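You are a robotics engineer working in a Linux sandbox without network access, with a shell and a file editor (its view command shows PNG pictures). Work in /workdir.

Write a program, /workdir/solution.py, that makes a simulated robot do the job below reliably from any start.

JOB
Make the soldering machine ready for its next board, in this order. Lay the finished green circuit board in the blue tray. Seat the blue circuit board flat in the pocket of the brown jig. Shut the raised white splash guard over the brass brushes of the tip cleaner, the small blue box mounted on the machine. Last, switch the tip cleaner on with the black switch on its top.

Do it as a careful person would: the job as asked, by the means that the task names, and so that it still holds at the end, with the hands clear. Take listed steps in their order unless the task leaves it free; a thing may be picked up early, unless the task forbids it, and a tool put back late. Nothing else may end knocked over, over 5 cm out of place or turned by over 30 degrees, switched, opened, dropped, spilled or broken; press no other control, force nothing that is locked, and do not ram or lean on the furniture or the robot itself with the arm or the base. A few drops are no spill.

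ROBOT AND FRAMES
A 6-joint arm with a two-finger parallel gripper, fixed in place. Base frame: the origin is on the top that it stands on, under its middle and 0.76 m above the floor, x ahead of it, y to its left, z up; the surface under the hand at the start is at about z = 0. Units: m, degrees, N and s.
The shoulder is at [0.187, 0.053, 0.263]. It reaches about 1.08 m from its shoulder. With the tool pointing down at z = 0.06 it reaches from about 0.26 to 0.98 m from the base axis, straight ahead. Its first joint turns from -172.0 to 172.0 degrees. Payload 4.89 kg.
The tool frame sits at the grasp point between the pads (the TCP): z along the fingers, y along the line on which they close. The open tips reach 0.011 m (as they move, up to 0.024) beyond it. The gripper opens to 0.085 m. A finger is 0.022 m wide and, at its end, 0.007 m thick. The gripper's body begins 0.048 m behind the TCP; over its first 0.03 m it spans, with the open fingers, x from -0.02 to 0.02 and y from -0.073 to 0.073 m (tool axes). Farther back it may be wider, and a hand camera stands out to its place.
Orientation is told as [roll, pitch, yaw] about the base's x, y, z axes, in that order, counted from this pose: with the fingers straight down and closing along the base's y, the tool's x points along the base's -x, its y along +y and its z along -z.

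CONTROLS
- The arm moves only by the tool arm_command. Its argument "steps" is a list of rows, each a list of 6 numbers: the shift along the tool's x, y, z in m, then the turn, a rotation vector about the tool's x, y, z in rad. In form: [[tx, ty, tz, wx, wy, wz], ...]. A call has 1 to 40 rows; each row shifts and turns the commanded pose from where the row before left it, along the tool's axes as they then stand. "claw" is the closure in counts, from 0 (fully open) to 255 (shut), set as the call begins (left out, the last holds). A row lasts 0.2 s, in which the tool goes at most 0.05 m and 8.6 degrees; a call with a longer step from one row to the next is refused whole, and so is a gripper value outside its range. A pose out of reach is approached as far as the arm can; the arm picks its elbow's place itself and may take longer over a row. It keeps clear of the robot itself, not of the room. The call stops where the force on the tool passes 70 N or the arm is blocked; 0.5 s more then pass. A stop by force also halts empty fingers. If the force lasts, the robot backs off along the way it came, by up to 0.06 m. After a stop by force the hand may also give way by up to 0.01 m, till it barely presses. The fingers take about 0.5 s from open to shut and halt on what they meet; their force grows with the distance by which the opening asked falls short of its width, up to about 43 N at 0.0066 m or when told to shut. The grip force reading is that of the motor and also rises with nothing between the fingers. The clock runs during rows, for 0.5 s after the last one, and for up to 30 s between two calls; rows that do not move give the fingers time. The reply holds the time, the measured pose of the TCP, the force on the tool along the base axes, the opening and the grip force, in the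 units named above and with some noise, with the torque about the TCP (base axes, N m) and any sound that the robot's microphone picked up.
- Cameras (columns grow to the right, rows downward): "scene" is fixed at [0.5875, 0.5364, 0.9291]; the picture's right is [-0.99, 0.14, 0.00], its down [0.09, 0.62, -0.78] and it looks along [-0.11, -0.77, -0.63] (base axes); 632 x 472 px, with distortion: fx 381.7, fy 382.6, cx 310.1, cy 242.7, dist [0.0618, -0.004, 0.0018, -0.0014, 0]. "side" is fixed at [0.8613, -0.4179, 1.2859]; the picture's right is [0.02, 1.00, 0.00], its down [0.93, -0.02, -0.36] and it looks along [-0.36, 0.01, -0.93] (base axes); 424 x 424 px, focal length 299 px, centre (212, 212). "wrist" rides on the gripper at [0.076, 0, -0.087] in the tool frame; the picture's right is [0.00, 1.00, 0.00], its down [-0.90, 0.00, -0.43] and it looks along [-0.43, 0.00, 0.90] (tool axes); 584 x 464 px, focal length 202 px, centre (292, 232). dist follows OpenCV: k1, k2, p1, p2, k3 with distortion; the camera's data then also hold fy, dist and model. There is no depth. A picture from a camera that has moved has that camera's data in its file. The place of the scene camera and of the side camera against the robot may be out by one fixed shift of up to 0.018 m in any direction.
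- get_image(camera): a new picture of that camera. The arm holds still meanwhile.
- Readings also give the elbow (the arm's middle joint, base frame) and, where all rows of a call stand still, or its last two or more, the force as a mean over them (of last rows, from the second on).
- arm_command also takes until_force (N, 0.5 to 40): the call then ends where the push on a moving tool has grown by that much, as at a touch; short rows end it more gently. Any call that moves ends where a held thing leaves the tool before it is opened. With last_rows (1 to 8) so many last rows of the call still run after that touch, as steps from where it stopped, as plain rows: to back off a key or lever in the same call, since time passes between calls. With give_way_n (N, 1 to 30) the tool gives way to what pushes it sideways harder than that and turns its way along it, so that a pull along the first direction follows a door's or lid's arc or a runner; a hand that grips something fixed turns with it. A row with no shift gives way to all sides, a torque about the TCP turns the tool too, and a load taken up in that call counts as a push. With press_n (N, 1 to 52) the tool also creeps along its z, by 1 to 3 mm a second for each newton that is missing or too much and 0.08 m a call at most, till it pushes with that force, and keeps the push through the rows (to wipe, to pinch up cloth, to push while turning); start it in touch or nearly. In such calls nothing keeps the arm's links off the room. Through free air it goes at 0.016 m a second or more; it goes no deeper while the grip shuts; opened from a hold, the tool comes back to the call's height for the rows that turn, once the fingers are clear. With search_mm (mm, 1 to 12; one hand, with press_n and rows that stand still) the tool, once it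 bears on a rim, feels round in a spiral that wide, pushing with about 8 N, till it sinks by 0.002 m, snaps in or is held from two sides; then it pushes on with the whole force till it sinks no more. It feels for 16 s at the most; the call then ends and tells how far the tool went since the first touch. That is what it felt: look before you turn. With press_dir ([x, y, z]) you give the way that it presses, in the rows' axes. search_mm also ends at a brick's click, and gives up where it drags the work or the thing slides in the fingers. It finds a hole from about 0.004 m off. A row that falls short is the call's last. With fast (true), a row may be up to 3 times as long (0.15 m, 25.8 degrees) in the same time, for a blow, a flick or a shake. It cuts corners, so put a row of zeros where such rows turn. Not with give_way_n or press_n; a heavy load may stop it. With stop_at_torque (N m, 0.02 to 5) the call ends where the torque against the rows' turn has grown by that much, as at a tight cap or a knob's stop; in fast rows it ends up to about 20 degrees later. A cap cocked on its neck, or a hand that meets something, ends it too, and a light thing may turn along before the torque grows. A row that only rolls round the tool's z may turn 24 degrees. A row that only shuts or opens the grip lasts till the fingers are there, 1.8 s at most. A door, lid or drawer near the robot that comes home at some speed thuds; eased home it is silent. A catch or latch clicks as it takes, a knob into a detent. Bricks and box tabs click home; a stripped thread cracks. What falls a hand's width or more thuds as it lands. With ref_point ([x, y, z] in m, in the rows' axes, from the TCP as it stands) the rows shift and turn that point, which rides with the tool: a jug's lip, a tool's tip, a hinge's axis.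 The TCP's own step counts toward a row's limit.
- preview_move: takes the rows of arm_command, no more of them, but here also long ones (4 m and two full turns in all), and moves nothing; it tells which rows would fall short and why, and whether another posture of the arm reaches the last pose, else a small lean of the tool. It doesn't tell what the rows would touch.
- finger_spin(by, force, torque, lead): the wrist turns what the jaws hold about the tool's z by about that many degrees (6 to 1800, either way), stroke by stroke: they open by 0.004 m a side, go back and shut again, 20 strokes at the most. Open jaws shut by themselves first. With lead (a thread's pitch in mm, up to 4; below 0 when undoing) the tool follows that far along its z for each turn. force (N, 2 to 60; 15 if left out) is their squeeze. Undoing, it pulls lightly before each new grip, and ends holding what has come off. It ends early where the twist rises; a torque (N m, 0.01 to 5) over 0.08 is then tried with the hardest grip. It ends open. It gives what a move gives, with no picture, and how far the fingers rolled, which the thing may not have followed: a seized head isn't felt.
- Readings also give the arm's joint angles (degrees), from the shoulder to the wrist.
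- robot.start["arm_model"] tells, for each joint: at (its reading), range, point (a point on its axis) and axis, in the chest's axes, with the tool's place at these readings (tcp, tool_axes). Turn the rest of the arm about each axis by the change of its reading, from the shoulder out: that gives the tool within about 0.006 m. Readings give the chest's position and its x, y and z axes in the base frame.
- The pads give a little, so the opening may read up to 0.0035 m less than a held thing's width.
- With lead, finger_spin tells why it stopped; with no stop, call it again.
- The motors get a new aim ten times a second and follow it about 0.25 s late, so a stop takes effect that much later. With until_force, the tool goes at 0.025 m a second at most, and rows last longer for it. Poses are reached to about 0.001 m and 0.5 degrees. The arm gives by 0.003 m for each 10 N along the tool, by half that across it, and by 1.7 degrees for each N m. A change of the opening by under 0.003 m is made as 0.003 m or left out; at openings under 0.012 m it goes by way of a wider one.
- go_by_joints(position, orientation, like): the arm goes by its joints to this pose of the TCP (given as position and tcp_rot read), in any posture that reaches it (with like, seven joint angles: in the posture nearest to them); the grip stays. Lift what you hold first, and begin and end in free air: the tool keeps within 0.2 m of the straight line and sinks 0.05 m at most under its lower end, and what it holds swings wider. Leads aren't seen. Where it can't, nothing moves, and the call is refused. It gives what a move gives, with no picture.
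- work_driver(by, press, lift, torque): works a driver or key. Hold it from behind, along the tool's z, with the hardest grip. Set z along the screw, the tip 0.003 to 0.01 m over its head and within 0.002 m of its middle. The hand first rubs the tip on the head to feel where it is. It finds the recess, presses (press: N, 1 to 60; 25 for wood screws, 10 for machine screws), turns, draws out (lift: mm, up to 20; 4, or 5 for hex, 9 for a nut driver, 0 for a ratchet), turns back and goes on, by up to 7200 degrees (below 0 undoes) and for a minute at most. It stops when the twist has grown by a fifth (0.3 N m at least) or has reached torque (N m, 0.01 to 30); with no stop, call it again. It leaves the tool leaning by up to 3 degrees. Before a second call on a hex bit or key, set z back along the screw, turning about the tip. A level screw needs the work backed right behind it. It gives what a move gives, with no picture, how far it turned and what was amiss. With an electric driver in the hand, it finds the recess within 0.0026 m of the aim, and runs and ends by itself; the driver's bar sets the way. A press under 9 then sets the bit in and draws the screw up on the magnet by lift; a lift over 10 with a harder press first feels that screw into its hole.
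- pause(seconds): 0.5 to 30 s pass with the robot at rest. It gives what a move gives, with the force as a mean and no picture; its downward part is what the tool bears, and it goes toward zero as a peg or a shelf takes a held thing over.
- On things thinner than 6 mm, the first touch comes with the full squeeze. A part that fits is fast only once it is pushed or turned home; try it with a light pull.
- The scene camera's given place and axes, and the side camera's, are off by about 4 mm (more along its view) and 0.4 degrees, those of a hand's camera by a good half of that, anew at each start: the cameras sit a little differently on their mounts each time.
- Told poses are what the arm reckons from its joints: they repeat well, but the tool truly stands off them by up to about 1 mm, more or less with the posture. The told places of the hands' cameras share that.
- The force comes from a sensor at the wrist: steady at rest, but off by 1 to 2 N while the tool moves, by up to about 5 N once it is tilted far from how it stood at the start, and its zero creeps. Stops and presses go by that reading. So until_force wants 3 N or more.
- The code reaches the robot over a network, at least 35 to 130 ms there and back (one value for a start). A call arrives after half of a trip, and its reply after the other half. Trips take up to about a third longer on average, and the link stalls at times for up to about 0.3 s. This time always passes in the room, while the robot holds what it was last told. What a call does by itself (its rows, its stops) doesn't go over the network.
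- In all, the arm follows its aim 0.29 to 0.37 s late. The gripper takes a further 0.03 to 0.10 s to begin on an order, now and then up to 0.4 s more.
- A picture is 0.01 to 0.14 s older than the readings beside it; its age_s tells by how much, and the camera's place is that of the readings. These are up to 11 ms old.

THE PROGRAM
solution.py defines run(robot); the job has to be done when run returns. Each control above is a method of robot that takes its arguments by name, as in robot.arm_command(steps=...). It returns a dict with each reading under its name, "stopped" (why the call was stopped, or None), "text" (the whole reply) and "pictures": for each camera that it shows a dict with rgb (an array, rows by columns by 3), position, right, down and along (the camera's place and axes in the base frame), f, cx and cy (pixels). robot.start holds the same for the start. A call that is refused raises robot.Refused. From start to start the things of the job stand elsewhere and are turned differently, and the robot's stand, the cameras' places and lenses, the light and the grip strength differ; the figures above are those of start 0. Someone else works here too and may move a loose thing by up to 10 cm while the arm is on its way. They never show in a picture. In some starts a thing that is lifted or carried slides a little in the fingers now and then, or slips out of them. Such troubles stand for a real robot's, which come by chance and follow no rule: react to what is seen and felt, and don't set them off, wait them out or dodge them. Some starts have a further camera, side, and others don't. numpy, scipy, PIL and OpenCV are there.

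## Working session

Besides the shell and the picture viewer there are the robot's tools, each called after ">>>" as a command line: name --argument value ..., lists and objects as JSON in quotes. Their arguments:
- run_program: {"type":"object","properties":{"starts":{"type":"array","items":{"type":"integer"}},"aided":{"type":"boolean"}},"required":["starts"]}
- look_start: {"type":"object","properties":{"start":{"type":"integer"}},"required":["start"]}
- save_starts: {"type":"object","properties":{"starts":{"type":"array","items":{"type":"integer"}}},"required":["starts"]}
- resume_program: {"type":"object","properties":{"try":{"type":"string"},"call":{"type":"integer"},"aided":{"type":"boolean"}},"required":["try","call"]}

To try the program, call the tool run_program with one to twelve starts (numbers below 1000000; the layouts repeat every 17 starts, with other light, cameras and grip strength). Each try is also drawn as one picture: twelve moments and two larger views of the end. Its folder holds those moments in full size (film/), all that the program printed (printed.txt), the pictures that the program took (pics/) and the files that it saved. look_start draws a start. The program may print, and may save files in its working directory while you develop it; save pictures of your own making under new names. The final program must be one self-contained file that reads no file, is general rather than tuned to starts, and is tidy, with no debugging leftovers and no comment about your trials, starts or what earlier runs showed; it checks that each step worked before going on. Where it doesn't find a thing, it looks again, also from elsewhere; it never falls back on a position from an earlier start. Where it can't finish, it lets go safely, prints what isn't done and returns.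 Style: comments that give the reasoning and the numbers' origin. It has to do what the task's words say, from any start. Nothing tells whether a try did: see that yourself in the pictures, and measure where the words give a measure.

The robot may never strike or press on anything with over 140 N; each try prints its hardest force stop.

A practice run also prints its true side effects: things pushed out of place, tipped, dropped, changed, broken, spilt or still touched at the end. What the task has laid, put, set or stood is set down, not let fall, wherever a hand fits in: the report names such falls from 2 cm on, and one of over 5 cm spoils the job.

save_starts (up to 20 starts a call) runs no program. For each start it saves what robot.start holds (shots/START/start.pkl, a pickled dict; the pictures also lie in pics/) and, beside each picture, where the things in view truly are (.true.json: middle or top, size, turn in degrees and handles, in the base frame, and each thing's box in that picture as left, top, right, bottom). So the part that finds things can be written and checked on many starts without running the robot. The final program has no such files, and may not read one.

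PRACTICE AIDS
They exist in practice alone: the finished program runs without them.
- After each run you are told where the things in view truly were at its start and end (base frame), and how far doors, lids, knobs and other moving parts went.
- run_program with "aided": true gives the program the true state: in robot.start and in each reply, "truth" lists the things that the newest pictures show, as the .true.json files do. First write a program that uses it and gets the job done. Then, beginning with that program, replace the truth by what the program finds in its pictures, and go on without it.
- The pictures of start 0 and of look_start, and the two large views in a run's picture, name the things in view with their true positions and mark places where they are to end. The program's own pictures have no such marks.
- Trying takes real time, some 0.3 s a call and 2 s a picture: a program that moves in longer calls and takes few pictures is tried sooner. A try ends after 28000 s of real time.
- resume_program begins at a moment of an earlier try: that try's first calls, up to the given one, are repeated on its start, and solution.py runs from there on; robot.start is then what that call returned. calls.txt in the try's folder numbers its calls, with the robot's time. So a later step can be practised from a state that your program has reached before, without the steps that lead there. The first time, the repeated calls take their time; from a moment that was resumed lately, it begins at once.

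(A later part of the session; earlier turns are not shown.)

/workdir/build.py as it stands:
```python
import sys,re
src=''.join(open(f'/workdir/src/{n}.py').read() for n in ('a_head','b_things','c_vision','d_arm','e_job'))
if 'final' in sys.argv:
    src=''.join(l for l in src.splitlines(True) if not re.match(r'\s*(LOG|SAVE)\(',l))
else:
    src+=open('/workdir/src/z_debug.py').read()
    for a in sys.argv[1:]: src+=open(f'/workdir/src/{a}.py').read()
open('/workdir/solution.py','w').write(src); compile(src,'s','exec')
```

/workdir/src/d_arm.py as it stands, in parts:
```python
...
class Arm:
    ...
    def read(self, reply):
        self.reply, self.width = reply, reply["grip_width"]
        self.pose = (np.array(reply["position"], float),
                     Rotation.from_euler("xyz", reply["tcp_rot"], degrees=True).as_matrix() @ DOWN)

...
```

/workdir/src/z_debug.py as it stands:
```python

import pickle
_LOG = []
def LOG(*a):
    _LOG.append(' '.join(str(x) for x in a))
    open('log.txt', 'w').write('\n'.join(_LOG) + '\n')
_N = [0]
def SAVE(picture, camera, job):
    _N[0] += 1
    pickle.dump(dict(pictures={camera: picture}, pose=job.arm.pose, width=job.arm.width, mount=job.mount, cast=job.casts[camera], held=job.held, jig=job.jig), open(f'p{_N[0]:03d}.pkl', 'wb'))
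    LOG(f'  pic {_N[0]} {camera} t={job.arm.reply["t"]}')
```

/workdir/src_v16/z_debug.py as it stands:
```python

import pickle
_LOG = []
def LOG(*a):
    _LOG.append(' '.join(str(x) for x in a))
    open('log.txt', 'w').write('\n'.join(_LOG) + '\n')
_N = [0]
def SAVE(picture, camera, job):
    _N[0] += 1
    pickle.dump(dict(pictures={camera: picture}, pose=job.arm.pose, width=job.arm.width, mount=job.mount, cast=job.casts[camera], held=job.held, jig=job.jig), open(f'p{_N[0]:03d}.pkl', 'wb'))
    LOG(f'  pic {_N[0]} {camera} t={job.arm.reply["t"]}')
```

```bash
cd /workdir && python build.py x2 && cat > drops.py <<'EOF'
import sys,glob,re
for d in sorted(glob.glob(f'/workdir/runs/{sys.argv[1]}_start*'),key=lambda d:int(d.split('start')[1])):
    L=open(d+'/log.txt').read().split('\n'); o=[]
    for l in L:
        if l.startswith('DROP'): o.append('\n   '+re.sub(r'\s+',' ',l))
        elif l.startswith('  pic') : o.append('.')
        elif l.startswith('   grip 140'): o.append('drag')
        elif l.startswith('   grip 110'): o.append('flip'+l.split()[2])
        elif l.startswith('   grip 75'): o.append('g'+l.split()[2])
        elif l.startswith('  tray touch'): o.append('T'+l.split()[-1])
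        elif l.startswith('  tray ['): o.append(l.split()[-1])
        elif l.startswith('  seated'): o.append('S%.1f'%max(c[2] for c in eval(l[10:])))
        elif 'passed its limit' in l: o.append('BANG')
    print(d.split('start')[1],' '.join(o).replace('. .','..').replace('. .','..'))
EOF
```

```text
(no output)
```

>>> run_program --starts '[25,26,28,32,35,41]' --aided true

```text
start 25: the program ran to its end; ended at 278 s after 192 calls; force stops 0; side effects: none; picture: runs/020_start25/film.png
truly, at the start (base frame, m): circuit board middle [0.408, -0.466, 0.186], turned -88.0 degrees; blue board tray top [0.236, -0.235, 0.003], turned -180.0 degrees; circuit board middle [0.781, -0.109, 0.006], turned -117.0 degrees; jig pocket top [0.465, -0.612, 0.2], turned -180.0 degrees; splash guard middle [0.564, -0.829, 0.295], turned to 90.0 degrees (shut 0.0, open 105.0); tip cleaner switch middle [0.645, -0.812, 0.254], turned to -12.0 degrees (shut -12.0, open 12.0)
truly, at the end (base frame, m): circuit board middle [0.237, -0.235, 0.009], turned 90.0 degrees; blue board tray top [0.236, -0.235, 0.003], turned 180.0 degrees; circuit board middle [0.464, -0.612, 0.206], turned 180.0 degrees; jig pocket top [0.464, -0.612, 0.2], turned 180.0 degrees; splash guard middle [0.564, -0.829, 0.295], turned to 90.0 degrees (shut 0.0, open 105.0); tip cleaner switch middle [0.645, -0.812, 0.254], turned to -12.0 degrees (shut -12.0, open 12.0); board jig middle [0.464, -0.612, 0.196], turned 180.0 degrees; sliding table middle [0.4, -0.553, 0.169], slid to 0.0 (shut 0.0, open 0.38); right brass roller brush middle [0.574, -0.784, 0.233], turned to 0.0 degrees (shut 0.0, open 360.0); left brass roller brush middle [0.598, -0.784, 0.233],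 turned to 0.0 degrees (shut 0.0, open 360.0); soldering iron middle [0.629, -0.574, 0.145], turned 180.0 degrees; dross tray middle [0.579, -0.784, 0.202], turned -180.0 degrees; soldering station switch middle [0.763, -0.389, 0.204], turned to -12.0 degrees (shut -12.0, open 12.0); soldering station middle [0.812, -0.517, 0.169], turned 180.0 degrees
truly, parts that move: splash guard turns from 0 (shut) to 105 (open) degrees: 90 at the start, 90 to 90 on the way, 90 at the end; tip cleaner switch turns from -12 (shut) to 12 (open) degrees: -12 at the start, -12 to -12 on the way, -12 at the end; sliding table slides from 0 (shut) to 380 (open) mm: 0 at the start, 0 to 0 on the way, 0 at the end; right brass roller brush turns from 0 (shut) to 360 (open) degrees: 0 at the start, 0 to 0 on the way, 0 at the end; left brass roller brush turns from 0 (shut) to 360 (open) degrees: 0 at the start, 0 to 0 on the way, 0 at the end; soldering station switch turns from -12 (shut) to 12 (open) degrees: -12 at the start, -12 to -12 on the way, -12 at the end; red emergency stop slides from 0 (shut) to 6 (open) mm: 0 at the start, 0 to 0 on the way, 0 at the end; green cycle button slides from 0 (shut) to 3 (open) mm: -0 at the start, -0 to -0 on the way, -0 at the end
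Done: measure the machine.
Done: lay the green board in the blue tray.
Done: seat the blue board in the jig.
Done: shut the splash guard.
Done: switch the tip cleaner on.
Done: take the hand away.

start 26: the program ran to its end; ended at 98 s after 63 calls; force stops 0; side effects: board was dropped, not set down; circuit board was let fall 20 cm into its place; picture: runs/020_start26/film.png
truly, at the start (base frame, m): circuit board middle [0.534, -0.199, 0.186], turned 120.0 degrees; blue board tray top [0.344, 0.011, 0.003], turned -135.0 degrees; circuit board middle [0.306, 0.391, 0.006], turned 33.0 degrees; jig pocket top [0.691, -0.175, 0.2], turned -135.0 degrees; splash guard middle [0.914, -0.258, 0.295], turned to 90.0 degrees (shut 0.0, open 105.0); tip cleaner switch middle [0.96, -0.188, 0.254], turned to -12.0 degrees (shut -12.0, open 12.0)
truly, at the end (base frame, m): circuit board middle [0.383, -0.061, 0.005], turned -35.0 degrees; blue board tray top [0.33, 0.025, 0.003], turned -133.0 degrees; circuit board middle [0.306, 0.391, 0.006], turned 33.0 degrees; jig pocket top [0.691, -0.175, 0.2], turned -135.0 degrees; splash guard middle [0.914, -0.258, 0.295], turned to 90.0 degrees (shut 0.0, open 105.0); tip cleaner switch middle [0.96, -0.188, 0.254], turned to -12.0 degrees (shut -12.0, open 12.0); blue board tray middle [0.33, 0.025, 0.006], turned -133.0 degrees; yellow reset button middle [0.464, -0.094, 0.052], slid to -0.0 (shut 0.0, open 0.003); blue in button middle [0.482, -0.076, 0.084], slid to -0.0 (shut 0.0, open 0.003); table power switch middle [0.334, -0.225, 0.056], turned to 12.0 degrees (shut -12.0, open 12.0); pen middle [0.474, 0.12, 0.005], turned -53.0 degrees; red emergency stop middle [0.303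, -0.235, 0.062], slid to 0.0 (shut 0.0, open 0.006); usb lead middle [0.286, -0.323, 0.008]; sliding table middle [0.604, -0.179, 0.169], slid to 0.0 (shut 0.0, open 0.38); job card middle [0.085, -0.24, 0.001], turned -138.0 degrees; board jig middle [0.691, -0.175, 0.196], turned -135.0 degrees
truly, parts that move: splash guard turns from 0 (shut) to 105 (open) degrees: 90 at the start, 90 to 90 on the way, 90 at the end; tip cleaner switch turns from -12 (shut) to 12 (open) degrees: -12 at the start, -12 to -12 on the way, -12 at the end; right brass roller brush turns from 0 (shut) to 360 (open) degrees: 0 at the start, 0 to 0 on the way, 0 at the end; sliding table slides from 0 (shut) to 380 (open) mm: 0 at the start, 0 to 0 on the way, 0 at the end; left brass roller brush turns from 0 (shut) to 360 (open) degrees: 0 at the start, 0 to 0 on the way, 0 at the end; red emergency stop slides from 0 (shut) to 6 (open) mm: 0 at the start, 0 to 0 on the way, 0 at the end; green cycle button slides from 0 (shut) to 3 (open) mm: -0 at the start, -0 to -0 on the way, -0 at the end; blue in button slides from 0 (shut) to 3 (open) mm: -0 at the start, -0 to -0 on the way, -0 at the end
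Done: measure the machine.
Stopped: the arm falls short of its aim. Not done: lay the green board in the blue tray; seat the blue board in the jig; shut the splash guard; switch the tip cleaner on; take the hand away.
The hand could not withdraw: the arm falls short of its aim.

start 28: the program ran to its end; ended at 1080 s after 533 calls; force stops 0; side effects: board was dropped, not set down; board was dropped, not set down; circuit board was let fall 15 cm into its place; picture: runs/020_start28/film.png
truly, at the start (base frame, m): circuit board middle [0.388, -0.454, 0.186], turned 139.0 degrees; blue board tray top [0.22, -0.235, 0.003], turned 180.0 degrees; circuit board middle [0.488, -0.102, 0.006], turned 7.0 degrees; jig pocket top [0.414, -0.612, 0.2], turned 180.0 degrees; splash guard middle [0.514, -0.829, 0.295], turned to 90.0 degrees (shut 0.0, open 105.0); tip cleaner switch middle [0.595, -0.812, 0.254], turned to -12.0 degrees (shut -12.0, open 12.0)
truly, at the end (base frame, m): circuit board middle [0.246, -0.248, 0.009], turned -71.0 degrees; blue board tray top [0.247, -0.248, 0.003], turned -161.0 degrees; circuit board middle [0.42, -0.276, 0.011], turned -12.0 degrees; jig pocket top [0.414, -0.612, 0.2], turned 180.0 degrees; splash guard middle [0.514, -0.829, 0.295], turned to 90.0 degrees (shut 0.0, open 105.0); tip cleaner switch middle [0.595, -0.812, 0.254], turned to -12.0 degrees (shut -12.0, open 12.0); red emergency stop middle [0.098, -0.381, 0.062], slid to 0.0 (shut 0.0, open 0.006); sliding table middle [0.35, -0.554, 0.169], slid to 0.0 (shut 0.0, open 0.38); blue board tray middle [0.247, -0.248, 0.006], turned -161.0 degrees
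truly, parts that move: splash guard turns from 0 (shut) to 105 (open) degrees: 90 at the start, 90 to 90 on the way, 90 at the end; tip cleaner switch turns from -12 (shut) to 12 (open) degrees: -12 at the start, -12 to -12 on the way, -12 at the end; right brass roller brush turns from 0 (shut) to 360 (open) degrees: 0 at the start, 0 to 0 on the way, 0 at the end; sliding table slides from 0 (shut) to 380 (open) mm: 0 at the start, 0 to 0 on the way, 0 at the end; left brass roller brush turns from 0 (shut) to 360 (open) degrees: 0 at the start, 0 to 0 on the way, 0 at the end; soldering station switch turns from -12 (shut) to 12 (open) degrees: -12 at the start, -12 to -12 on the way, -12 at the end; blue in button slides from 0 (shut) to 3 (open) mm: -0 at the start, -0 to -0 on the way, -0 at the end; green cycle button slides from 0 (shut) to 3 (open) mm: -0 at the start, -0 to -0 on the way, -0 at the end
Done: measure the machine.
Done: lay the green board in the blue tray.
Stopped: the blue board is not seated. Not done: seat the blue board in the jig; shut the splash guard; switch the tip cleaner on; take the hand away.

start 32: the program ran to its end; ended at 307 s after 199 calls; force stops 0; side effects: none; picture: runs/020_start32/film.png
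truly, at the start (base frame, m): circuit board middle [0.688, -0.191, 0.186], turned 147.0 degrees; blue board tray top [0.293, 0.132, 0.003], turned -135.0 degrees; circuit board middle [0.367, 0.441, 0.006], turned -82.0 degrees; jig pocket top [0.761, -0.104, 0.2], turned -135.0 degrees; splash guard middle [0.985, -0.187, 0.295], turned to 90.0 degrees (shut 0.0, open 105.0); sliding table middle [0.675, -0.108, 0.169], slid to 0.0 (shut 0.0, open 0.38)
truly, at the end (base frame, m): circuit board middle [0.293, 0.13, 0.009], turned 135.0 degrees; blue board tray top [0.293, 0.132, 0.003], turned -135.0 degrees; circuit board middle [0.669, -0.007, 0.186], turned -136.0 degrees; jig pocket top [0.761, -0.104, 0.2], turned -135.0 degrees; splash guard middle [0.985, -0.187, 0.295], turned to 90.0 degrees (shut 0.0, open 105.0); tip cleaner switch middle [1.031, -0.118, 0.254], turned to -12.0 degrees (shut -12.0, open 12.0); board jig middle [0.761, -0.104, 0.196], turned -135.0 degrees; sliding table middle [0.675, -0.108, 0.169], slid to 0.0 (shut 0.0, open 0.38); soldering iron middle [0.851, 0.039, 0.145], turned -135.0 degrees; right brass roller brush middle [0.96, -0.149, 0.233], turned to 0.0 degrees (shut 0.0, open 360.0); left brass roller brush middle [0.977, -0.132, 0.233], turned to 0.0 degrees (shut 0.0, open 360.0); dross tray middle [0.963, -0.145, 0.202], turned -135.0 degrees; soldering station switch middle [0.814, 0.265, 0.204], turned to -12.0 degrees (shut -12.0, open 12.0)
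truly, parts that move: splash guard turns from 0 (shut) to 105 (open) degrees: 90 at the start, 90 to 90 on the way, 90 at the end; sliding table slides from 0 (shut) to 380 (open) mm: 0 at the start, 0 to 0 on the way, 0 at the end; right brass roller brush turns from 0 (shut) to 360 (open) degrees: 0 at the start, 0 to 0 on the way, 0 at the end; left brass roller brush turns from 0 (shut) to 360 (open) degrees: 0 at the start, 0 to 0 on the way, 0 at the end; soldering station switch turns from -12 (shut) to 12 (open) degrees: -12 at the start, -12 to -12 on the way, -12 at the end; tip cleaner switch turns from -12 (shut) to 12 (open) degrees: -12 at the start, -12 to -12 on the way, -12 at the end; red emergency stop slides from 0 (shut) to 6 (open) mm: 0 at the start, 0 to 0 on the way, 0 at the end; green cycle button slides from 0 (shut) to 3 (open) mm: -0 at the start, -0 to -0 on the way, -0 at the end
Done: measure the machine.
Done: lay the green board in the blue tray.
Stopped: there is no room for the hand. Not done: seat the blue board in the jig; shut the splash guard; switch the tip cleaner on; take the hand away.

start 35: the program ran to its end; ended at 293 s after 192 calls; force stops 0; side effects: none; picture: runs/020_start35/film.png
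truly, at the start (base frame, m): circuit board middle [0.619, -0.023, 0.186], turned -163.0 degrees; blue board tray top [0.334, 0.09, 0.003], turned -135.0 degrees; circuit board middle [0.517, 0.525, 0.006], turned -69.0 degrees; jig pocket top [0.761, -0.104, 0.2], turned -135.0 degrees; splash guard middle [0.985, -0.187, 0.295], turned to 90.0 degrees (shut 0.0, open 105.0); tip cleaner switch middle [1.031, -0.118, 0.254], turned to -12.0 degrees (shut -12.0, open 12.0)
truly, at the end (base frame, m): circuit board middle [0.332, 0.09, 0.009], turned -45.0 degrees; blue board tray top [0.334, 0.09, 0.003], turned -135.0 degrees; circuit board middle [0.761, -0.104, 0.206], turned -135.0 degrees; jig pocket top [0.761, -0.104, 0.2], turned -135.0 degrees; splash guard middle [0.985, -0.187, 0.295], turned to 90.0 degrees (shut 0.0, open 105.0); tip cleaner switch middle [1.031, -0.118, 0.254], turned to -12.0 degrees (shut -12.0, open 12.0); board jig middle [0.761, -0.104, 0.196], turned -135.0 degrees; sliding table middle [0.675, -0.108, 0.169], slid to 0.0 (shut 0.0, open 0.38); right brass roller brush middle [0.96, -0.149, 0.233], turned to 0.0 degrees (shut 0.0, open 360.0); left brass roller brush middle [0.977, -0.132, 0.233], turned to 0.0 degrees (shut 0.0, open 360.0); soldering iron middle [0.851, 0.039, 0.145], turned -135.0 degrees; dross tray middle [0.963, -0.145, 0.202], turned -135.0 degrees; soldering station middle [0.94, 0.209, 0.169], turned -135.0 degrees
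truly, parts that move: splash guard turns from 0 (shut) to 105 (open) degrees: 90 at the start, 90 to 90 on the way, 90 at the end; tip cleaner switch turns from -12 (shut) to 12 (open) degrees: -12 at the start, -12 to -12 on the way, -12 at the end; sliding table slides from 0 (shut) to 380 (open) mm: 0 at the start, 0 to 0 on the way, 0 at the end; right brass roller brush turns from 0 (shut) to 360 (open) degrees: 0 at the start, 0 to 0 on the way, 0 at the end; left brass roller brush turns from 0 (shut) to 360 (open) degrees: 0 at the start, 0 to 0 on the way, 0 at the end; red emergency stop slides from 0 (shut) to 6 (open) mm: 0 at the start, 0 to 0 on the way, 0 at the end; blue in button slides from 0 (shut) to 3 (open) mm: -0 at the start, -0 to -0 on the way, -0 at the end; green cycle button slides from 0 (shut) to 3 (open) mm: -0 at the start, -0 to -0 on the way, -0 at the end
Done: measure the machine.
Done: lay the green board in the blue tray.
Done: seat the blue board in the jig.
Done: shut the splash guard.
Done: switch the tip cleaner on.
Done: take the hand away.

start 41: the program ran to its end; ended at 334 s after 204 calls; force stops 0; side effects: board was dropped, not set down; picture: runs/020_start41/film.png
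truly, at the start (base frame, m): circuit board middle [0.415, -0.462, 0.186], turned 36.0 degrees; blue board tray top [0.3, -0.144, 0.003], turned -180.0 degrees; circuit board middle [0.784, 0.006, 0.006], turned -46.0 degrees; jig pocket top [0.465, -0.612, 0.2], turned -180.0 degrees; splash guard middle [0.564, -0.829, 0.295], turned to 90.0 degrees (shut 0.0, open 105.0); tip cleaner switch middle [0.645, -0.812, 0.254], turned to -12.0 degrees (shut -12.0, open 12.0)
truly, at the end (base frame, m): circuit board middle [0.299, -0.145, 0.009], turned 91.0 degrees; blue board tray top [0.3, -0.144, 0.003], turned 180.0 degrees; circuit board middle [0.464, -0.612, 0.206], turned -179.0 degrees; jig pocket top [0.464, -0.612, 0.2], turned -180.0 degrees; splash guard middle [0.564, -0.829, 0.295], turned to 90.0 degrees (shut 0.0, open 105.0); tip cleaner switch middle [0.645, -0.812, 0.254], turned to -12.0 degrees (shut -12.0, open 12.0); board jig middle [0.464, -0.612, 0.196], turned -180.0 degrees; sliding table middle [0.4, -0.553, 0.169], slid to 0.0 (shut 0.0, open 0.38); right brass roller brush middle [0.574, -0.784, 0.233], turned to 0.0 degrees (shut 0.0, open 360.0); left brass roller brush middle [0.598, -0.784, 0.233], turned to 0.0 degrees (shut 0.0, open 360.0); soldering iron middle [0.629, -0.574, 0.145], turned 180.0 degrees; dross tray middle [0.579, -0.784, 0.202], turned -180.0 degrees; soldering station middle [0.812, -0.517, 0.169], turned 180.0 degrees
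truly, parts that move: splash guard turns from 0 (shut) to 105 (open) degrees: 90 at the start, 90 to 90 on the way, 90 at the end; tip cleaner switch turns from -12 (shut) to 12 (open) degrees: -12 at the start, -12 to -12 on the way, -12 at the end; sliding table slides from 0 (shut) to 380 (open) mm: 0 at the start, 0 to 0 on the way, 0 at the end; right brass roller brush turns from 0 (shut) to 360 (open) degrees: 0 at the start, 0 to 0 on the way, 0 at the end; left brass roller brush turns from 0 (shut) to 360 (open) degrees: 0 at the start, 0 to 0 on the way, 0 at the end; red emergency stop slides from 0 (shut) to 6 (open) mm: 0 at the start, 0 to 0 on the way, 0 at the end; green cycle button slides from 0 (shut) to 3 (open) mm: -0 at the start, -0 to -0 on the way, -0 at the end; blue in button slides from 0 (shut) to 3 (open) mm: -0 at the start, -0 to -0 on the way, -0 at the end
Done: measure the machine.
Done: lay the green board in the blue tray.
Done: seat the blue board in the jig.
Done: shut the splash guard.
Done: switch the tip cleaner on.
Done: take the hand away.
```

```bash
cd /workdir && python drops.py 020
```

```text
25 .................... g0.0717 
   DROP g [-0.025 0.14 0.033] ... g0.0721 
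   DROP g [-0.068 0.194 0.033] ... g0.0721 . 0.0/6/153 T-0.0015 ........ g0.0717 
   DROP b [ 0.203 0.453 -0.162] ... g0.0721 
   DROP b [ 0.182 0.445 -0.162] ... g0.0721 
   DROP b [ 0.209 0.455 -0.162] ... g0.0721 ... S-1.1
26 .................. g0.0715 
   DROP g [-0.094 0.276 0.033] .. drag
28 .................. g0.072 
   DROP g [-0.13 0.294 0.033] .. drag .. drag .. drag ..... g0.0744 
   DROP g [-0.117 0.311 -0.035] ... g0.0716 . 0.0/12/152 .... g0.072 . 0.0/12/153 .... g0.072 . 0.087/0/139 ... g0.0716 . 0.0/12/152 .. 0.0/0/153 T-0.0 ........ g0.0716 
   DROP b [0.006 0.181 0.033] ...................................................... g0.0605 .................. g0.0605 .........
32 .................. g0.0717 
   DROP g [-0.064 0.295 0.033] ....... g0.0717 
   DROP g [-0.06 0.163 0.033] ... g0.0717 . 0.0/12/152 T-0.0036 ........ g0.0717 
   DROP b [0.004 0.108 0.033] .... g0.0717 
   DROP b [0.006 0.104 0.033] .... g0.0717 
   DROP b [0.005 0.103 0.033] .........
35 .................. g0.0719 
   DROP g [-0.067 0.269 0.033] ..... g0.0719 . 0.0/6/153 T-0.0024 ........ g0.0716 
   DROP b [ 0.131 0.463 -0.162] ... g0.0719 
   DROP b [ 0.124 0.46 -0.162] ... g0.0719 
   DROP b [ 0.142 0.474 -0.162] ... g0.0719 ....... S-0.5
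41 .................. g0.0716 
   DROP g [-0.083 0.324 0.033] .... g0.0721 
   DROP g [-0.078 0.299 -0.035] .... g0.0716 . 0.0/12/150 T-0.0038 ........ g0.0716 
   DROP b [ 0.197 0.496 -0.162] ... g0.0721 
   DROP b [ 0.168 0.471 -0.162] ..... g0.0721 
   DROP b [ 0.13 0.439 -0.162] ... g0.0721 ... S-1.2
```

```bash
cd /workdir && ls && wc -l src/*.py && cat build.py && cat src/a_head.py src/b_things.py
```

```text
ba.py
build.py
cl12.npy
dev
drops.py
m2.py
m3.py
m4.py
mkres.py
mont.py
pics
plot.py
q0.npy
q12.npy
runs
shots
solution.py
src
src_v16
st.py
start0
summ.py
t_b2.py
t_back.py
t_board.py
t_board_mk.py
t_clear.py
t_coarse.py
t_fit.py
t_mask.py
t_r.py
t_r2.py
t_ring.py
t_room.py
t_sv.py
t_sv2.py
t_tab.py
tools.py
truth.py
v
vis.py
   70 src/a_head.py
   64 src/b_things.py
  227 src/c_vision.py
  131 src/d_arm.py
  664 src/e_job.py
   11 src/x1.py
   35 src/x2.py
    9 src/x3.py
   11 src/z_debug.py
 1222 total
import sys,re
src=''.join(open(f'/workdir/src/{n}.py').read() for n in ('a_head','b_things','c_vision','d_arm','e_job'))
if 'final' in sys.argv:
    src=''.join(l for l in src.splitlines(True) if not re.match(r'\s*(LOG|SAVE)\(',l))
else:
    src+=open('/workdir/src/z_debug.py').read()
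    for a in sys.argv[1:]: src+=open(f'/workdir/src/{a}.py').read()
open('/workdir/solution.py','w').write(src); compile(src,'s','exec')
"""Make the soldering machine ready for its next board.

The fixed cameras tell roughly where things are. The wrist camera then measures
each thing just before it is handled, by fitting its outline to the picture, and
checks the result afterwards. Heights that matter are felt with the fingertips.

A pose is a pair (position, rotation matrix) in the base frame; lengths are in
metres, angles in radians. The machine's own axes are X to its side, toward the
tip cleaner, and Y toward its front.
"""
from collections import namedtuple
from itertools import combinations, product

import cv2
import numpy as np
from scipy.optimize import least_squares
from scipy.spatial.transform import Rotation

UP = np.array([0.0, 0.0, 1.0])
DOWN = np.diag([-1.0, 1.0, -1.0])  # the tool's axes at roll = pitch = yaw = 0
DEG = np.pi / 180


class Trouble(Exception):
    """A step that cannot be finished."""


# ---------------------------------------------------------------- geometry

def turn(vector):
    return Rotation.from_rotvec(vector).as_matrix()


def turn_of(matrix):
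    return Rotation.from_matrix(matrix).as_rotvec()


def wrap(angle, period=2 * np.pi):
    return (angle + period / 2) % period - period / 2


def heading(axes):
    return np.arctan2(axes[1, 0], axes[0, 0])


def slant(axes):
    """How far a thing's z axis is from upright."""
    return np.arccos(np.clip(axes[2, 2], -1, 1))


def to_base(pose, points):
    return pose[0] + np.asarray(points, float) @ pose[1].T


def to_own(pose, points):
    return (np.asarray(points, float) - pose[0]) @ pose[1]


def at_height(place, height):
    return np.r_[place[:2], height]


def ramp(value, low, high):
    return np.clip((value - low) / (high - low), 0, 1)


def rectangle(x, y):
    """Corners, anticlockwise from above, for these half sizes."""
    return np.array([(x, y, 0), (-x, y, 0), (-x, -y, 0), (x, -y, 0)], float)


# ---------------------------------------------------------------- the things
# Sizes and heights are those of the equipment, measured in wrist pictures.

def jig_walls():
    """The jig's top: four L-shaped walls round a 74.4 x 90.2 mm pocket."""
    wall = np.array([(0.0472, 0.0567, 0), (0.0113, 0.0567, 0), (0.0113, 0.0451, 0),
                     (0.0372, 0.0451, 0), (0.0372, 0.0074, 0), (0.0472, 0.0074, 0)])
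    return [(wall * (x, y, 1))[::x * y] for x in (1, -1) for y in (1, -1)]


# Colours are told by a = log(R/G) and b = log(B/G), with grey at (0, 0). Each
# ramp lies in the gap between the thing's colour and that of its surroundings.
def greenness(a, b):
    return ramp(-(a + b) / 2, 0.20, 0.34)  # the board has 0.35 to 0.8, the bench mat 0.13


def blueness(a, b):
    # Paint has 0.3 to 0.8; the second term drops the robot's paler, greener caps.
    return ramp(b - a / 2, 0.12, 0.30) * ramp(b + 0.5 * a, 0.0, 0.08)


def brownness(a, b):
    # The jig has a = 0.1 to 0.3 and b near 0; red things lie higher in a, brass lower in b.
    return ramp(a, 0.04, 0.12) * ramp(a, 0.65, 0.45) * ramp(abs(b + 0.2 * a), 0.20, 0.10)


# half: half sizes of the top; faces: its polygons; height: where it is expected;
# tint: the mix of R, G and B in which it stands out from what lies round it.
Thing = namedtuple("Thing", "name half faces height colour tint")
BOARD_HALF = (0.036, 0.044)
BOARD_CORNERS = rectangle(*BOARD_HALF)
RINGS = rectangle(0.0315, 0.0395)
GREEN = Thing("green board", BOARD_HALF, [BOARD_CORNERS], 0.1905, greenness, (-0.6, 1, -0.4))
BLUE = Thing("blue board", BOARD_HALF, [BOARD_CORNERS], 0.0105, blueness, (-0.5, -0.5, 1))
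TRAY = Thing("blue tray", (0.1387, 0.0555), [rectangle(0.1387, 0.0555)], 0.012, blueness, (-0.5, -0.5, 1))
JIG = Thing("jig", (0.0472, 0.0567), jig_walls(), 0.212, brownness, (1, -1, 0))
CLEANER = Thing("tip cleaner", (0.0394, 0.0474), [rectangle(0.0394, 0.0474)], 0.252, blueness, (-0.5, -0.5, 1))

BOARD_HEIGHT = 0.0105  # of its top face over its feet
REST_HEIGHTS = np.arange(0.03, 0.26, 0.02)  # where else a fallen board's top may be

# In the tray's axes: three compartments between low ribs, on a floor 3 mm thick.
COMPARTMENTS = (0.0, 0.087, -0.087)
TRAY_FLOOR = 0.003
# In the jig's axes: the pocket's play round a board, the seated board's top, the cleaner.
POCKET_PLAY = np.array([0.0012, 0.0011])
SEATED = -0.0015
CLEANER_FROM_JIG = np.array([0.186, -0.173, 0.040])
# In the cleaner's axes: the rocker's top, and the guard's hinge under its 88 mm long arm.
SWITCH_PLACE = np.array([-0.004, -0.027, 0.005])
HINGE = np.array([-0.089, -0.047, 0.004])

# What the hand must stay clear of, as boxes (low corner, high corner).
MACHINE_BOXES = [  # in the jig's axes
    ((-0.048, -0.057, -0.04), (0.048, 0.057, 0.0)),  # the jig
    ((-0.195, -0.09, -0.09), (0.068, 0.21, -0.032)),  # the table
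    ((-0.37, -0.60, -0.30), (0.24, 0.228, -0.087)),  # the body, with its buttons
    ((-0.345, 0.20, -0.30), (-0.29, 0.255, -0.12)),  # the emergency stop
    ((0.27, -0.03, -0.30), (0.42, 0.24, 0.015)),  # the soldering station
    ((0.08, -0.23, -0.30), (0.23, -0.12, 0.135)),  # the cleaner with its raised guard
]
STAND_BOX = ((-0.20, -0.21, -0.10), (0.16, 0.14, 0.12))  # the robot's own foot, base frame
```

```bash
cd /workdir && cat src/c_vision.py
```

```text
# ---------------------------------------------------------------- pictures

def log_ratios(rgb):
    logs = np.log(rgb + 8)  # the 8 keeps the grain of dark pixels from looking like colour
    return logs[..., [0, 2]] - logs[..., 1:2]


def colour_cast(picture):
    """The log ratios of grey, from the bright and dull pixels (walls, machine, floor)."""
    rgb = picture["rgb"].astype(np.float32)
    ratios, light = log_ratios(rgb), rgb.mean(2)
    grey = (light > np.percentile(light, 60)) & (rgb.max(2) < 247) & (abs(ratios).max(2) < 0.3)
    return np.median(ratios[grey], 0) if grey.any() else np.zeros(2, np.float32)


class View:
    """A picture with its camera."""

    def __init__(self, picture, cast, mount=None):
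        self.picture = picture
        self.rgb = cv2.GaussianBlur(picture["rgb"].astype(np.float32), (0, 0), 0.7)
        self.ratios = log_ratios(self.rgb) - cast
        self.place = np.array(picture["position"], float)
        self.axes = turn(turn_of(np.array([picture[k] for k in ("right", "down", "along")], float).T))
        self.mount = np.zeros(7) if mount is None else mount
        self.clear = np.zeros(self.rgb.shape[:2], np.float32)
        self.clear[3:-3, 3:-3] = 1

    def hide(self, points):
        """Mark what lies behind the body with these corners, and a margin, as blocked."""
        polygon = [cv2.convexHull(np.round(self.project(points)).astype(np.int32))]
        cv2.fillPoly(self.clear, polygon, 0)
        cv2.polylines(self.clear, polygon, True, 0, 5)

    def project(self, points, mount=None):
        """Pixels of base points. mount: the camera's shift (3), turn (3) and zoom against its data."""
        mount = self.mount if mount is None else mount
        seen = ((points - self.place) @ self.axes - mount[:3]) @ turn(mount[3:6])
        depth = np.maximum(seen[..., 2], 1e-3)
        x, y = np.clip(seen[..., 0] / depth, -2, 2), np.clip(seen[..., 1] / depth, -2, 2)
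        k1, k2, p1, p2, k3 = self.picture.get("dist", [0] * 5)
        r = x * x + y * y
        gain = 1 + r * (k1 + r * (k2 + r * k3))
        x, y = x * gain + 2 * p1 * x * y + p2 * (r + 2 * x * x), y * gain + 2 * p2 * x * y + p1 * (r + 2 * y * y)
        f = np.array([self.picture["f"], self.picture.get("fy", self.picture["f"])]) * (1 + mount[6])
        return np.stack([x, y], -1) * f + (self.picture["cx"] - 0.5, self.picture["cy"] - 0.5)

    @staticmethod
    def sample(image, pixels):
        grid = pixels.reshape(len(pixels), -1, 2).astype(np.float32)
        values = cv2.remap(image, grid, None, cv2.INTER_LINEAR)
        return values.reshape(pixels.shape[:-1] + image.shape[2:])

    def coloured(self, thing):
        return thing.colour(self.ratios[..., 0], self.ratios[..., 1]).astype(np.float32) * self.clear


def search(view, thing, middle, reach, cell, count=1, lean=(0, 0, 0)):
    """The best places for the thing's top in a plane through middle, as (score, pose).

    The picture is redrawn as a map of that plane. A place scores by how much of the
    thing's rectangle has its colour, less the same for a band round it: 1 at best.
    """
    band = 0.016
    span = int((np.hypot(*thing.half) + 1.5 * band) / cell)
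    u, v = np.meshgrid(*[np.arange(-span, span + 1) * cell] * 2)
    steps = np.arange(-int(reach / cell) - span, int(reach / cell) + span + 1) * cell
    x, y = np.meshgrid(steps, steps)
    plane = to_base((middle, turn(lean)), np.dstack([x, y, 0 * x]))
    colour = view.sample(view.coloured(thing), view.project(plane))
    plane = plane[span:-span, span:-span]
    yaws = np.arange(0, np.pi, max(2 * cell / np.hypot(*thing.half), 3 * DEG))
    scores = []
    for yaw in yaws:
        c, s = np.cos(yaw), np.sin(yaw)
        out = np.maximum(abs(c * u + s * v) - thing.half[0], abs(c * v - s * u) - thing.half[1])
        inner = ramp(out, cell / 2, -cell / 2)
        outer = ramp(out, band + cell, band) - inner
        kernel = inner / inner.sum() - outer / outer.sum()
        scores.append(cv2.matchTemplate(colour, kernel.astype(np.float32), cv2.TM_CCORR))
    best, which = np.max(scores, 0), np.argmax(scores, 0)
    found = []
    for _ in range(count):
        at = np.unravel_index(best.argmax(), best.shape)
        found.append((best[at], (plane[at], turn(lean) @ turn(yaws[which[at]] * UP))))
        best = np.where(np.linalg.norm(plane - plane[at], axis=2) < 2 * min(thing.half), -1, best)
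    return found


def edge_points(view, thing, pose, reach, by_tint):
    """Look across the thing's outline, every 3 pixels, for the picture's edge.

    Gives the outline's points (own frame), the edge pixels, the outward normals and
    whether an edge was found within reach pixels; hidden points are left out.
    """
    points, ahead = [], []
    for face in thing.faces:
        for start, end in zip(face, np.roll(face, -1, 0)):
            length = np.linalg.norm(np.diff(view.project(to_base(pose, [start, end])), axis=0))
            if length > 6:  # the last 2.5 pixels at a corner are blurred by the next side
                share = np.linspace(2.5 / length, 1 - 2.5 / length, int(length / 3))[:, None]
                points.append(start + share * (end - start))
                ahead.append(points[-1] + 0.01 * (end - start))
    if not points:
        return np.zeros((0, 3)), np.zeros((0, 2)), np.zeros((0, 2)), np.zeros(0, bool)
    points = np.vstack(points)
    pixels = view.project(to_base(pose, points))
    along = view.project(to_base(pose, np.vstack(ahead))) - pixels
    along /= np.linalg.norm(along, axis=1, keepdims=True) + 1e-9
    normals = along[:, ::-1] * (-1, 1)
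    steps = np.arange(-reach - 0.5, reach + 0.6, 0.25)
    lines = pixels[:, None] + steps[:, None] * normals[:, None]
    profile = sum(view.sample(view.rgb, lines + k * along[:, None]) for k in (-1, 0, 1)) / 3
    fall, steps = profile[:, :-4] - profile[:, 4:], steps[2:-2]
    strength = fall @ thing.tint if by_tint else np.linalg.norm(fall, axis=2)
    top, peak = strength.max(1, keepdims=True), strength.argmax(1)
    weight = np.maximum(strength - 0.6 * top, 0) * (abs(steps - steps[peak, None]) < 1.6)
    offset = weight @ steps / (weight.sum(1) + 1e-9)
    found = (peak > 0) & (peak < len(steps) - 1) & (top[:, 0] > 2)  # grey levels a pixel
    shown = view.sample(view.clear, pixels) > 0.99
    return points[shown], (pixels + offset[:, None] * normals)[shown], normals[shown], found[shown]


# How far a fit may stray from its guess for the cost of one edge point: x, y, z, roll, pitch, yaw.
LEVEL = np.array([0.05, 0.05, 0.02, 1e-5, 1e-5, 1])
LEVEL_AT_HEIGHT = np.array([0.05, 0.05, 1e-6, 1e-5, 1e-5, 1])
ANY_WAY = np.array([0.05, 0.05, 0.02, 0.2, 0.2, 1])
# The wrist camera is off by some 3 mm, 0.3 degrees and 1 % of zoom. It is held to a third
# of that, because the many edge points of a view all share one error of the arm's pose.
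MOUNT_PLAY = np.array([0.003] * 3 + [0.005] * 3 + [0.01]) / 3

Fit = namedtuple("Fit", "pose match mount")


def softened(misses, scale):
    """Misses shrunk by Cauchy's rule, so that a stray edge pulls little."""
    return np.sign(misses) * scale * np.sqrt(np.log1p((misses / scale) ** 2))


def fit(views, thing, pose, play, reaches=(8, 4, 2), find_mount=False):
    """Move the outline from a guessed pose on to the edges in these views.

    The colour's edges lead it in from reaches pixels away; the sharper edges of all
    channels settle it. match is the share of the visible outline that lies on an edge.
    """
    def unpack(x):
        return (pose[0] + x[:3], turn(x[3:6]) @ pose[1]), x[6:] if find_mount else None

    def misses(x, edges):
        moved, mount = unpack(x)
        return np.concatenate([((view.project(to_base(moved, points[found]), mount) - pixels[found])
                                * normals[found]).sum(1)
                               for view, (points, pixels, normals, found) in zip(views, edges)])

    play = np.r_[play, MOUNT_PLAY] if find_mount else play
    x = np.r_[np.zeros(6), views[0].mount][:len(play)]
    for reach, by_tint in [(r, True) for r in reaches] + [(1.5, False)] * 2:
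        edges = [edge_points(view, thing, unpack(x)[0], reach, by_tint) for view in views]
        if sum(e[3].sum() for e in edges) < 20:
            return Fit(pose, 0.0, views[0].mount)
        x = play * least_squares(lambda z: np.r_[softened(misses(z * play, edges), max(0.3, reach / 6)), 0.3 * z],
                                 x / play, max_nfev=30).x
        if find_mount:
            for view in views:
                view.mount = x[6:]
    near = 0.6 + 0.0003 * views[0].picture["f"] / np.linalg.norm(views[0].place - pose[0])  # grain and sizes' error
    match = (abs(misses(x, edges)) < near).sum() / sum(len(e[0]) for e in edges)
    return Fit(unpack(x)[0], match, views[0].mount)


def ring_pixels(view, pose):
    """A board's silver corner rings, near where this pose puts them: (own points, pixels)."""
    cell = 0.00015
    x, y = np.meshgrid(*[np.arange(-40, 41) * cell] * 2)
    ring = np.exp(-((np.hypot(x, y)[20:-20, 20:-20] - 0.0019) / 0.0006) ** 2).astype(np.float32)
    points, pixels = [], []
    for point in RINGS:
        patch = view.project(to_base(pose, point + np.dstack([x, y, 0 * x])))
        likeness = cv2.matchTemplate(view.sample(view.rgb, patch)[..., 0], ring, cv2.TM_CCOEFF_NORMED)
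        weight = np.maximum(likeness - (likeness.max() - 0.05), 0)
        pixel = np.tensordot(weight / weight.sum(), patch[20:-20, 20:-20], 2)
        if likeness.max() > 0.45 and view.sample(view.clear, pixel[None])[0] > 0.99:
            points.append(point)
            pixels.append(pixel)
    return np.reshape(points, (-1, 3)), np.reshape(pixels, (-1, 2))


def fit_rings(view, pose, play):
    """Settle a board's pose on its rings, or None if fewer than three agree.

    Unlike the outline, the rings are not shifted by the board's rim or its shadow.
    """
    def moved(z):
        return pose[0] + z[:3] * play[:3], turn(z[3:] * play[3:]) @ pose[1]

    points, pixels = ring_pixels(view, pose)
    if len(points) < 3:
        return None
    best = least_squares(lambda z: np.r_[(view.project(to_base(moved(z), points)) - pixels).ravel(), 0.3 * z],
                         np.zeros(6))
    return moved(best.x) if abs(best.fun[:-6]).max() < 0.6 else None


def on_its_back(view, board, pose):
    """Whether the board shows its underside: no rings, and the dark pin header along one long edge."""
    x, y = np.meshgrid(np.arange(-32, 33) * 0.001, np.arange(-22, 23) * 0.001)
    pixels = view.project(to_base(pose, np.dstack([x, y, 0 * x])))
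    light = view.sample(view.rgb, pixels).max(2)
    dark = (view.sample(view.coloured(board), pixels) < 0.3) & (light < np.median(light))
    strips = np.convolve((dark & (view.sample(view.clear, pixels) > 0.99)).mean(0), np.ones(4) / 4, "valid")
    LOG('    back?', round(max(strips[:12].max(), strips[-12:].max()), 2), len(ring_pixels(view, pose)[0]))
    return max(strips[:12].max(), strips[-12:].max()) > 0.75 and len(ring_pixels(view, pose)[0]) < 2


def rocker_marks(view, pose):
    """Find the rocker's white I and O, 8.8 mm apart along x: (likeness, their middle in the pose's axes)."""
    cell = 0.0002
    x, y = np.meshgrid(np.arange(-100, 101) * cell, np.arange(-80, 81) * cell)
    marks = (abs(x + 0.0044) < 0.001) & (abs(y) < 0.003) | (abs(np.hypot(x - 0.0044, y) - 0.0018) < 0.0008)
    inner = np.s_[60:-60, 60:-60]
    marks = cv2.GaussianBlur(marks[inner].astype(np.float32), (0, 0), 4)
    plane = np.dstack([x, y, 0 * x])
    red = view.sample(view.rgb, view.project(to_base(pose, plane)))[..., 0]  # the blue top is dark in red
    likeness = cv2.matchTemplate(red, marks, cv2.TM_CCOEFF_NORMED)
    row, column = np.unravel_index(likeness.argmax(), likeness.shape)
    return likeness.max(), plane[row + len(marks) // 2, column + marks.shape[1] // 2]
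```

```bash
cd /workdir && cat src/d_arm.py
```

```text
# ---------------------------------------------------------------- the arm

# Claw counts for 85, 83, 79, 61, 50, 40 and 0 mm. On a board, 61 mm gives the full squeeze,
# yet the fingers don't snap shut on one that slips.
OPEN, ROUND_BOARD, OFF_BOARD, HOLD, ON_CONNECTORS, TWO_TIPS, SHUT = 0, 8, 20, 75, 110, 140, 255
SHUT_TIPS = np.array([0.011, 0.007, 0.024])  # half sizes and reach of the shut fingers' end
# TCP heights that take a held board over the station (0.225), the jig (0.212) and the trays (0.015).
TRAVEL, OVER_JIG, SKIM = 0.27, 0.245, 0.05


def tool(yaw, lean=(0, 0, 0)):
    """The tool's axes: pointing down with this yaw, then leant by a level rotation vector."""
    return turn(lean) @ turn(yaw * UP) @ DOWN


def yaw_and_lean(axes):
    across = np.cross(-UP, axes[:, 2])
    size = np.linalg.norm(across)
    lean = across * np.arctan2(size, -axes[2, 2]) / max(size, 1e-9)
    return heading(turn(-lean) @ axes @ DOWN), lean


def hand_parts(width):
    """The corners of the fingers, their links and the body at this opening (tool frame)."""
    tip, gap = np.interp(width, [0, 0.04, 0.072, 0.085], [0.024, 0.022, 0.015, 0.011]), width / 2
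    finger = [(gap, tip), (gap + 0.008, tip), (gap + 0.016, tip - 0.03), (gap, tip - 0.04)]
    links = [(gap, tip - 0.036), (gap + 0.02, tip - 0.036), (0.075, -0.062), (0.075, -0.08), (0.006, -0.08)]
    parts = [[(x, side * y, z) for x in xs for y, z in section]
             for side in (1, -1) for xs, section in (((-0.011, 0.011), finger), ((-0.014, 0.019), links))]
    return parts + [[(x, y, z) for x in (-0.02, 0.032) for y in (-0.04, 0.04) for z in (-0.056, -0.08)]]


def hand_points(width):
    """Points all through the hand, its camera and the wrist above it, for judging clearance."""
    camera = [(x, y, z) for x in (0.05, 0.11) for y in (-0.03, 0.03) for z in (-0.06, -0.11)]
    wrist = [(x, y, z) for x in (-0.05, 0.05) for y in (-0.05, 0.05) for z in (-0.14, -0.2)]
    return np.vstack([np.linspace(a, b, 7) for part in hand_parts(width) + [camera, wrist]
                      for a, b in combinations(part, 2)])


OPEN_HAND = hand_points(0.085)


class Arm:
    """Moves to poses in the base frame."""

    def __init__(self, robot):
        self.robot = robot
        model = robot.start["arm_model"]
        points, side = np.array(model["point"]), np.array(model["axis"][1])
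        self.hub = points[0] + robot.start["chest position"]  # the shoulder's height on the first axis
        self.upper, self.fore = (np.linalg.norm(np.cross(points[b] - points[a], side)) for a, b in ((1, 3), (3, 4)))
        self.offset = (points[5] - points[0]) @ side
        self.link = np.linalg.norm(np.cross(points[6] - points[5], model["axis"][6]))
        self.hand = (model["tcp"] - points[5]) @ model["axis"][6]
        self.read(robot.start)
        self.aim = self.pose

    def read(self, reply):
        self.reply, self.width = reply, reply["grip_width"]
        self.pose = (np.array(reply["position"], float),
                     Rotation.from_euler("xyz", reply["tcp_rot"], degrees=True).as_matrix() @ DOWN)

    def posture(self, pose):
        """The first joint, the elbow's bend and the last joint at this pose."""
        place, axes = pose
        wrist = place - self.hand * axes[:, 2] - self.hub
        first = np.arctan2(wrist[1], wrist[0]) - np.arcsin(min(1, self.offset / np.hypot(*wrist[:2])))
        side = np.array([-np.sin(first), np.cos(first), 0])
        inward = np.cross(side, axes[:, 2])
        span = np.linalg.norm(wrist + self.link * inward / np.linalg.norm(inward) - self.offset * side)
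        bend = (span ** 2 - self.upper ** 2 - self.fore ** 2) / (2 * self.upper * self.fore)
        return first, np.arccos(np.clip(bend, -1, 1)), np.arctan2(side @ axes[:, 0], side @ axes[:, 1])

    def reaches(self, pose):
        """Whether the joints keep a margin to their limits (elbow 2 to 164, the others 170 and 175)."""
        first, bend, last = self.posture(pose)
        return abs(first) < 160 * DEG and 18 * DEG < bend < 158 * DEG and abs(last) < 168 * DEG

    def follow(self, poses, step=0.045, **options):
        """Go through the poses in rows of at most step; tells whether the call was stopped."""
        place, axes = self.aim
        rows = []
        for next_place, next_axes in poses:
            shift, twist = next_place - place, turn_of(axes.T @ next_axes)
            count = int(max(np.linalg.norm(shift) / step, np.linalg.norm(twist) / (8 * DEG))) + 1
            rows += [(np.r_[shift @ axes @ turn(twist * i / count), twist] / count).tolist() for i in range(count)]
            place, axes = next_place, next_axes
        for i in range(0, len(rows), 40):
            self.read(self.robot.arm_command(steps=rows[i:i + 40], **options))
            if self.reply["stopped"]:
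                break
        # Rows add to the robot's own aim, which isn't told. It lies within about 1 mm
        # of the reading, so the reckoned aim is drawn half-way to that after each move.
        LOG('   move', np.round(self.pose[0], 4), self.reply['tcp_rot'], 'err', np.round((self.pose[0]-place)*1e3, 1), np.round(turn_of(axes.T @ self.pose[1])/DEG, 1), (self.reply['stopped'] or '')[:60], self.reply['ft_force'], self.width, [l for l in self.reply['text'].split('\n') if 'heard' in l], self.reply['t'])
        miss = np.linalg.norm(self.pose[0] - place)
        share = 0.0 if self.reply["stopped"] or miss > 0.005 or "press_n" in options else 0.5
        self.aim = (self.pose[0] + share * (place - self.pose[0]),
                    self.pose[1] @ turn(share * turn_of(self.pose[1].T @ axes)))
        if miss > 0.02 and not self.reply["stopped"] and "press_n" not in options:
            raise Trouble("the arm falls short of its aim")
        return bool(self.reply["stopped"])

    def go(self, pose, step=0.045, **options):
        return self.follow([pose], step, **options)

    def rise(self, by, step=0.02, **options):
        return self.go((self.aim[0] + by * UP, self.aim[1]), step, **options)

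    def touch_down(self, depth, force):
        """Sink at 7 mm/s, so that the stop's lag adds little force; tells whether it touched."""
        return self.rise(-depth, 0.0015, until_force=force)

    def arc(self, begin, pose):
        """Poses on an arc round the first axis, turning the way that the last joint allows."""
        (yaw, lean), (end_yaw, end_lean) = yaw_and_lean(begin[1]), yaw_and_lean(pose[1])
        first, _, last = np.subtract(self.posture(pose), self.posture(begin))
        end_yaw = yaw + first - last + wrap(end_yaw - yaw - (first - last))
        start, end = (np.r_[np.hypot(*arm[:2]), np.arctan2(arm[1], arm[0]), arm[2], y, l]
                      for arm, y, l in ((begin[0] - self.hub, yaw, lean), (pose[0] - self.hub, end_yaw, end_lean)))
        change = end - start
        length = np.linalg.norm(change[:3] * (1, max(start[0], end[0]), 1))
        count = int(max(length / 0.04, np.linalg.norm(change[3:]) / (7 * DEG))) + 1
        return [(self.hub + (r * np.cos(a), r * np.sin(a), z), tool(y, l))
                for r, a, z, y, *l in np.linspace(start, end, count + 1)[1:]]

    def grip(self, claw):
        self.read(self.robot.arm_command(steps=[[0.0] * 6] * 3, claw=claw))
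        LOG('   grip', claw, self.width, self.reply['grasp_force'], [l for l in self.reply['text'].split('\n') if 'heard' in l])
```

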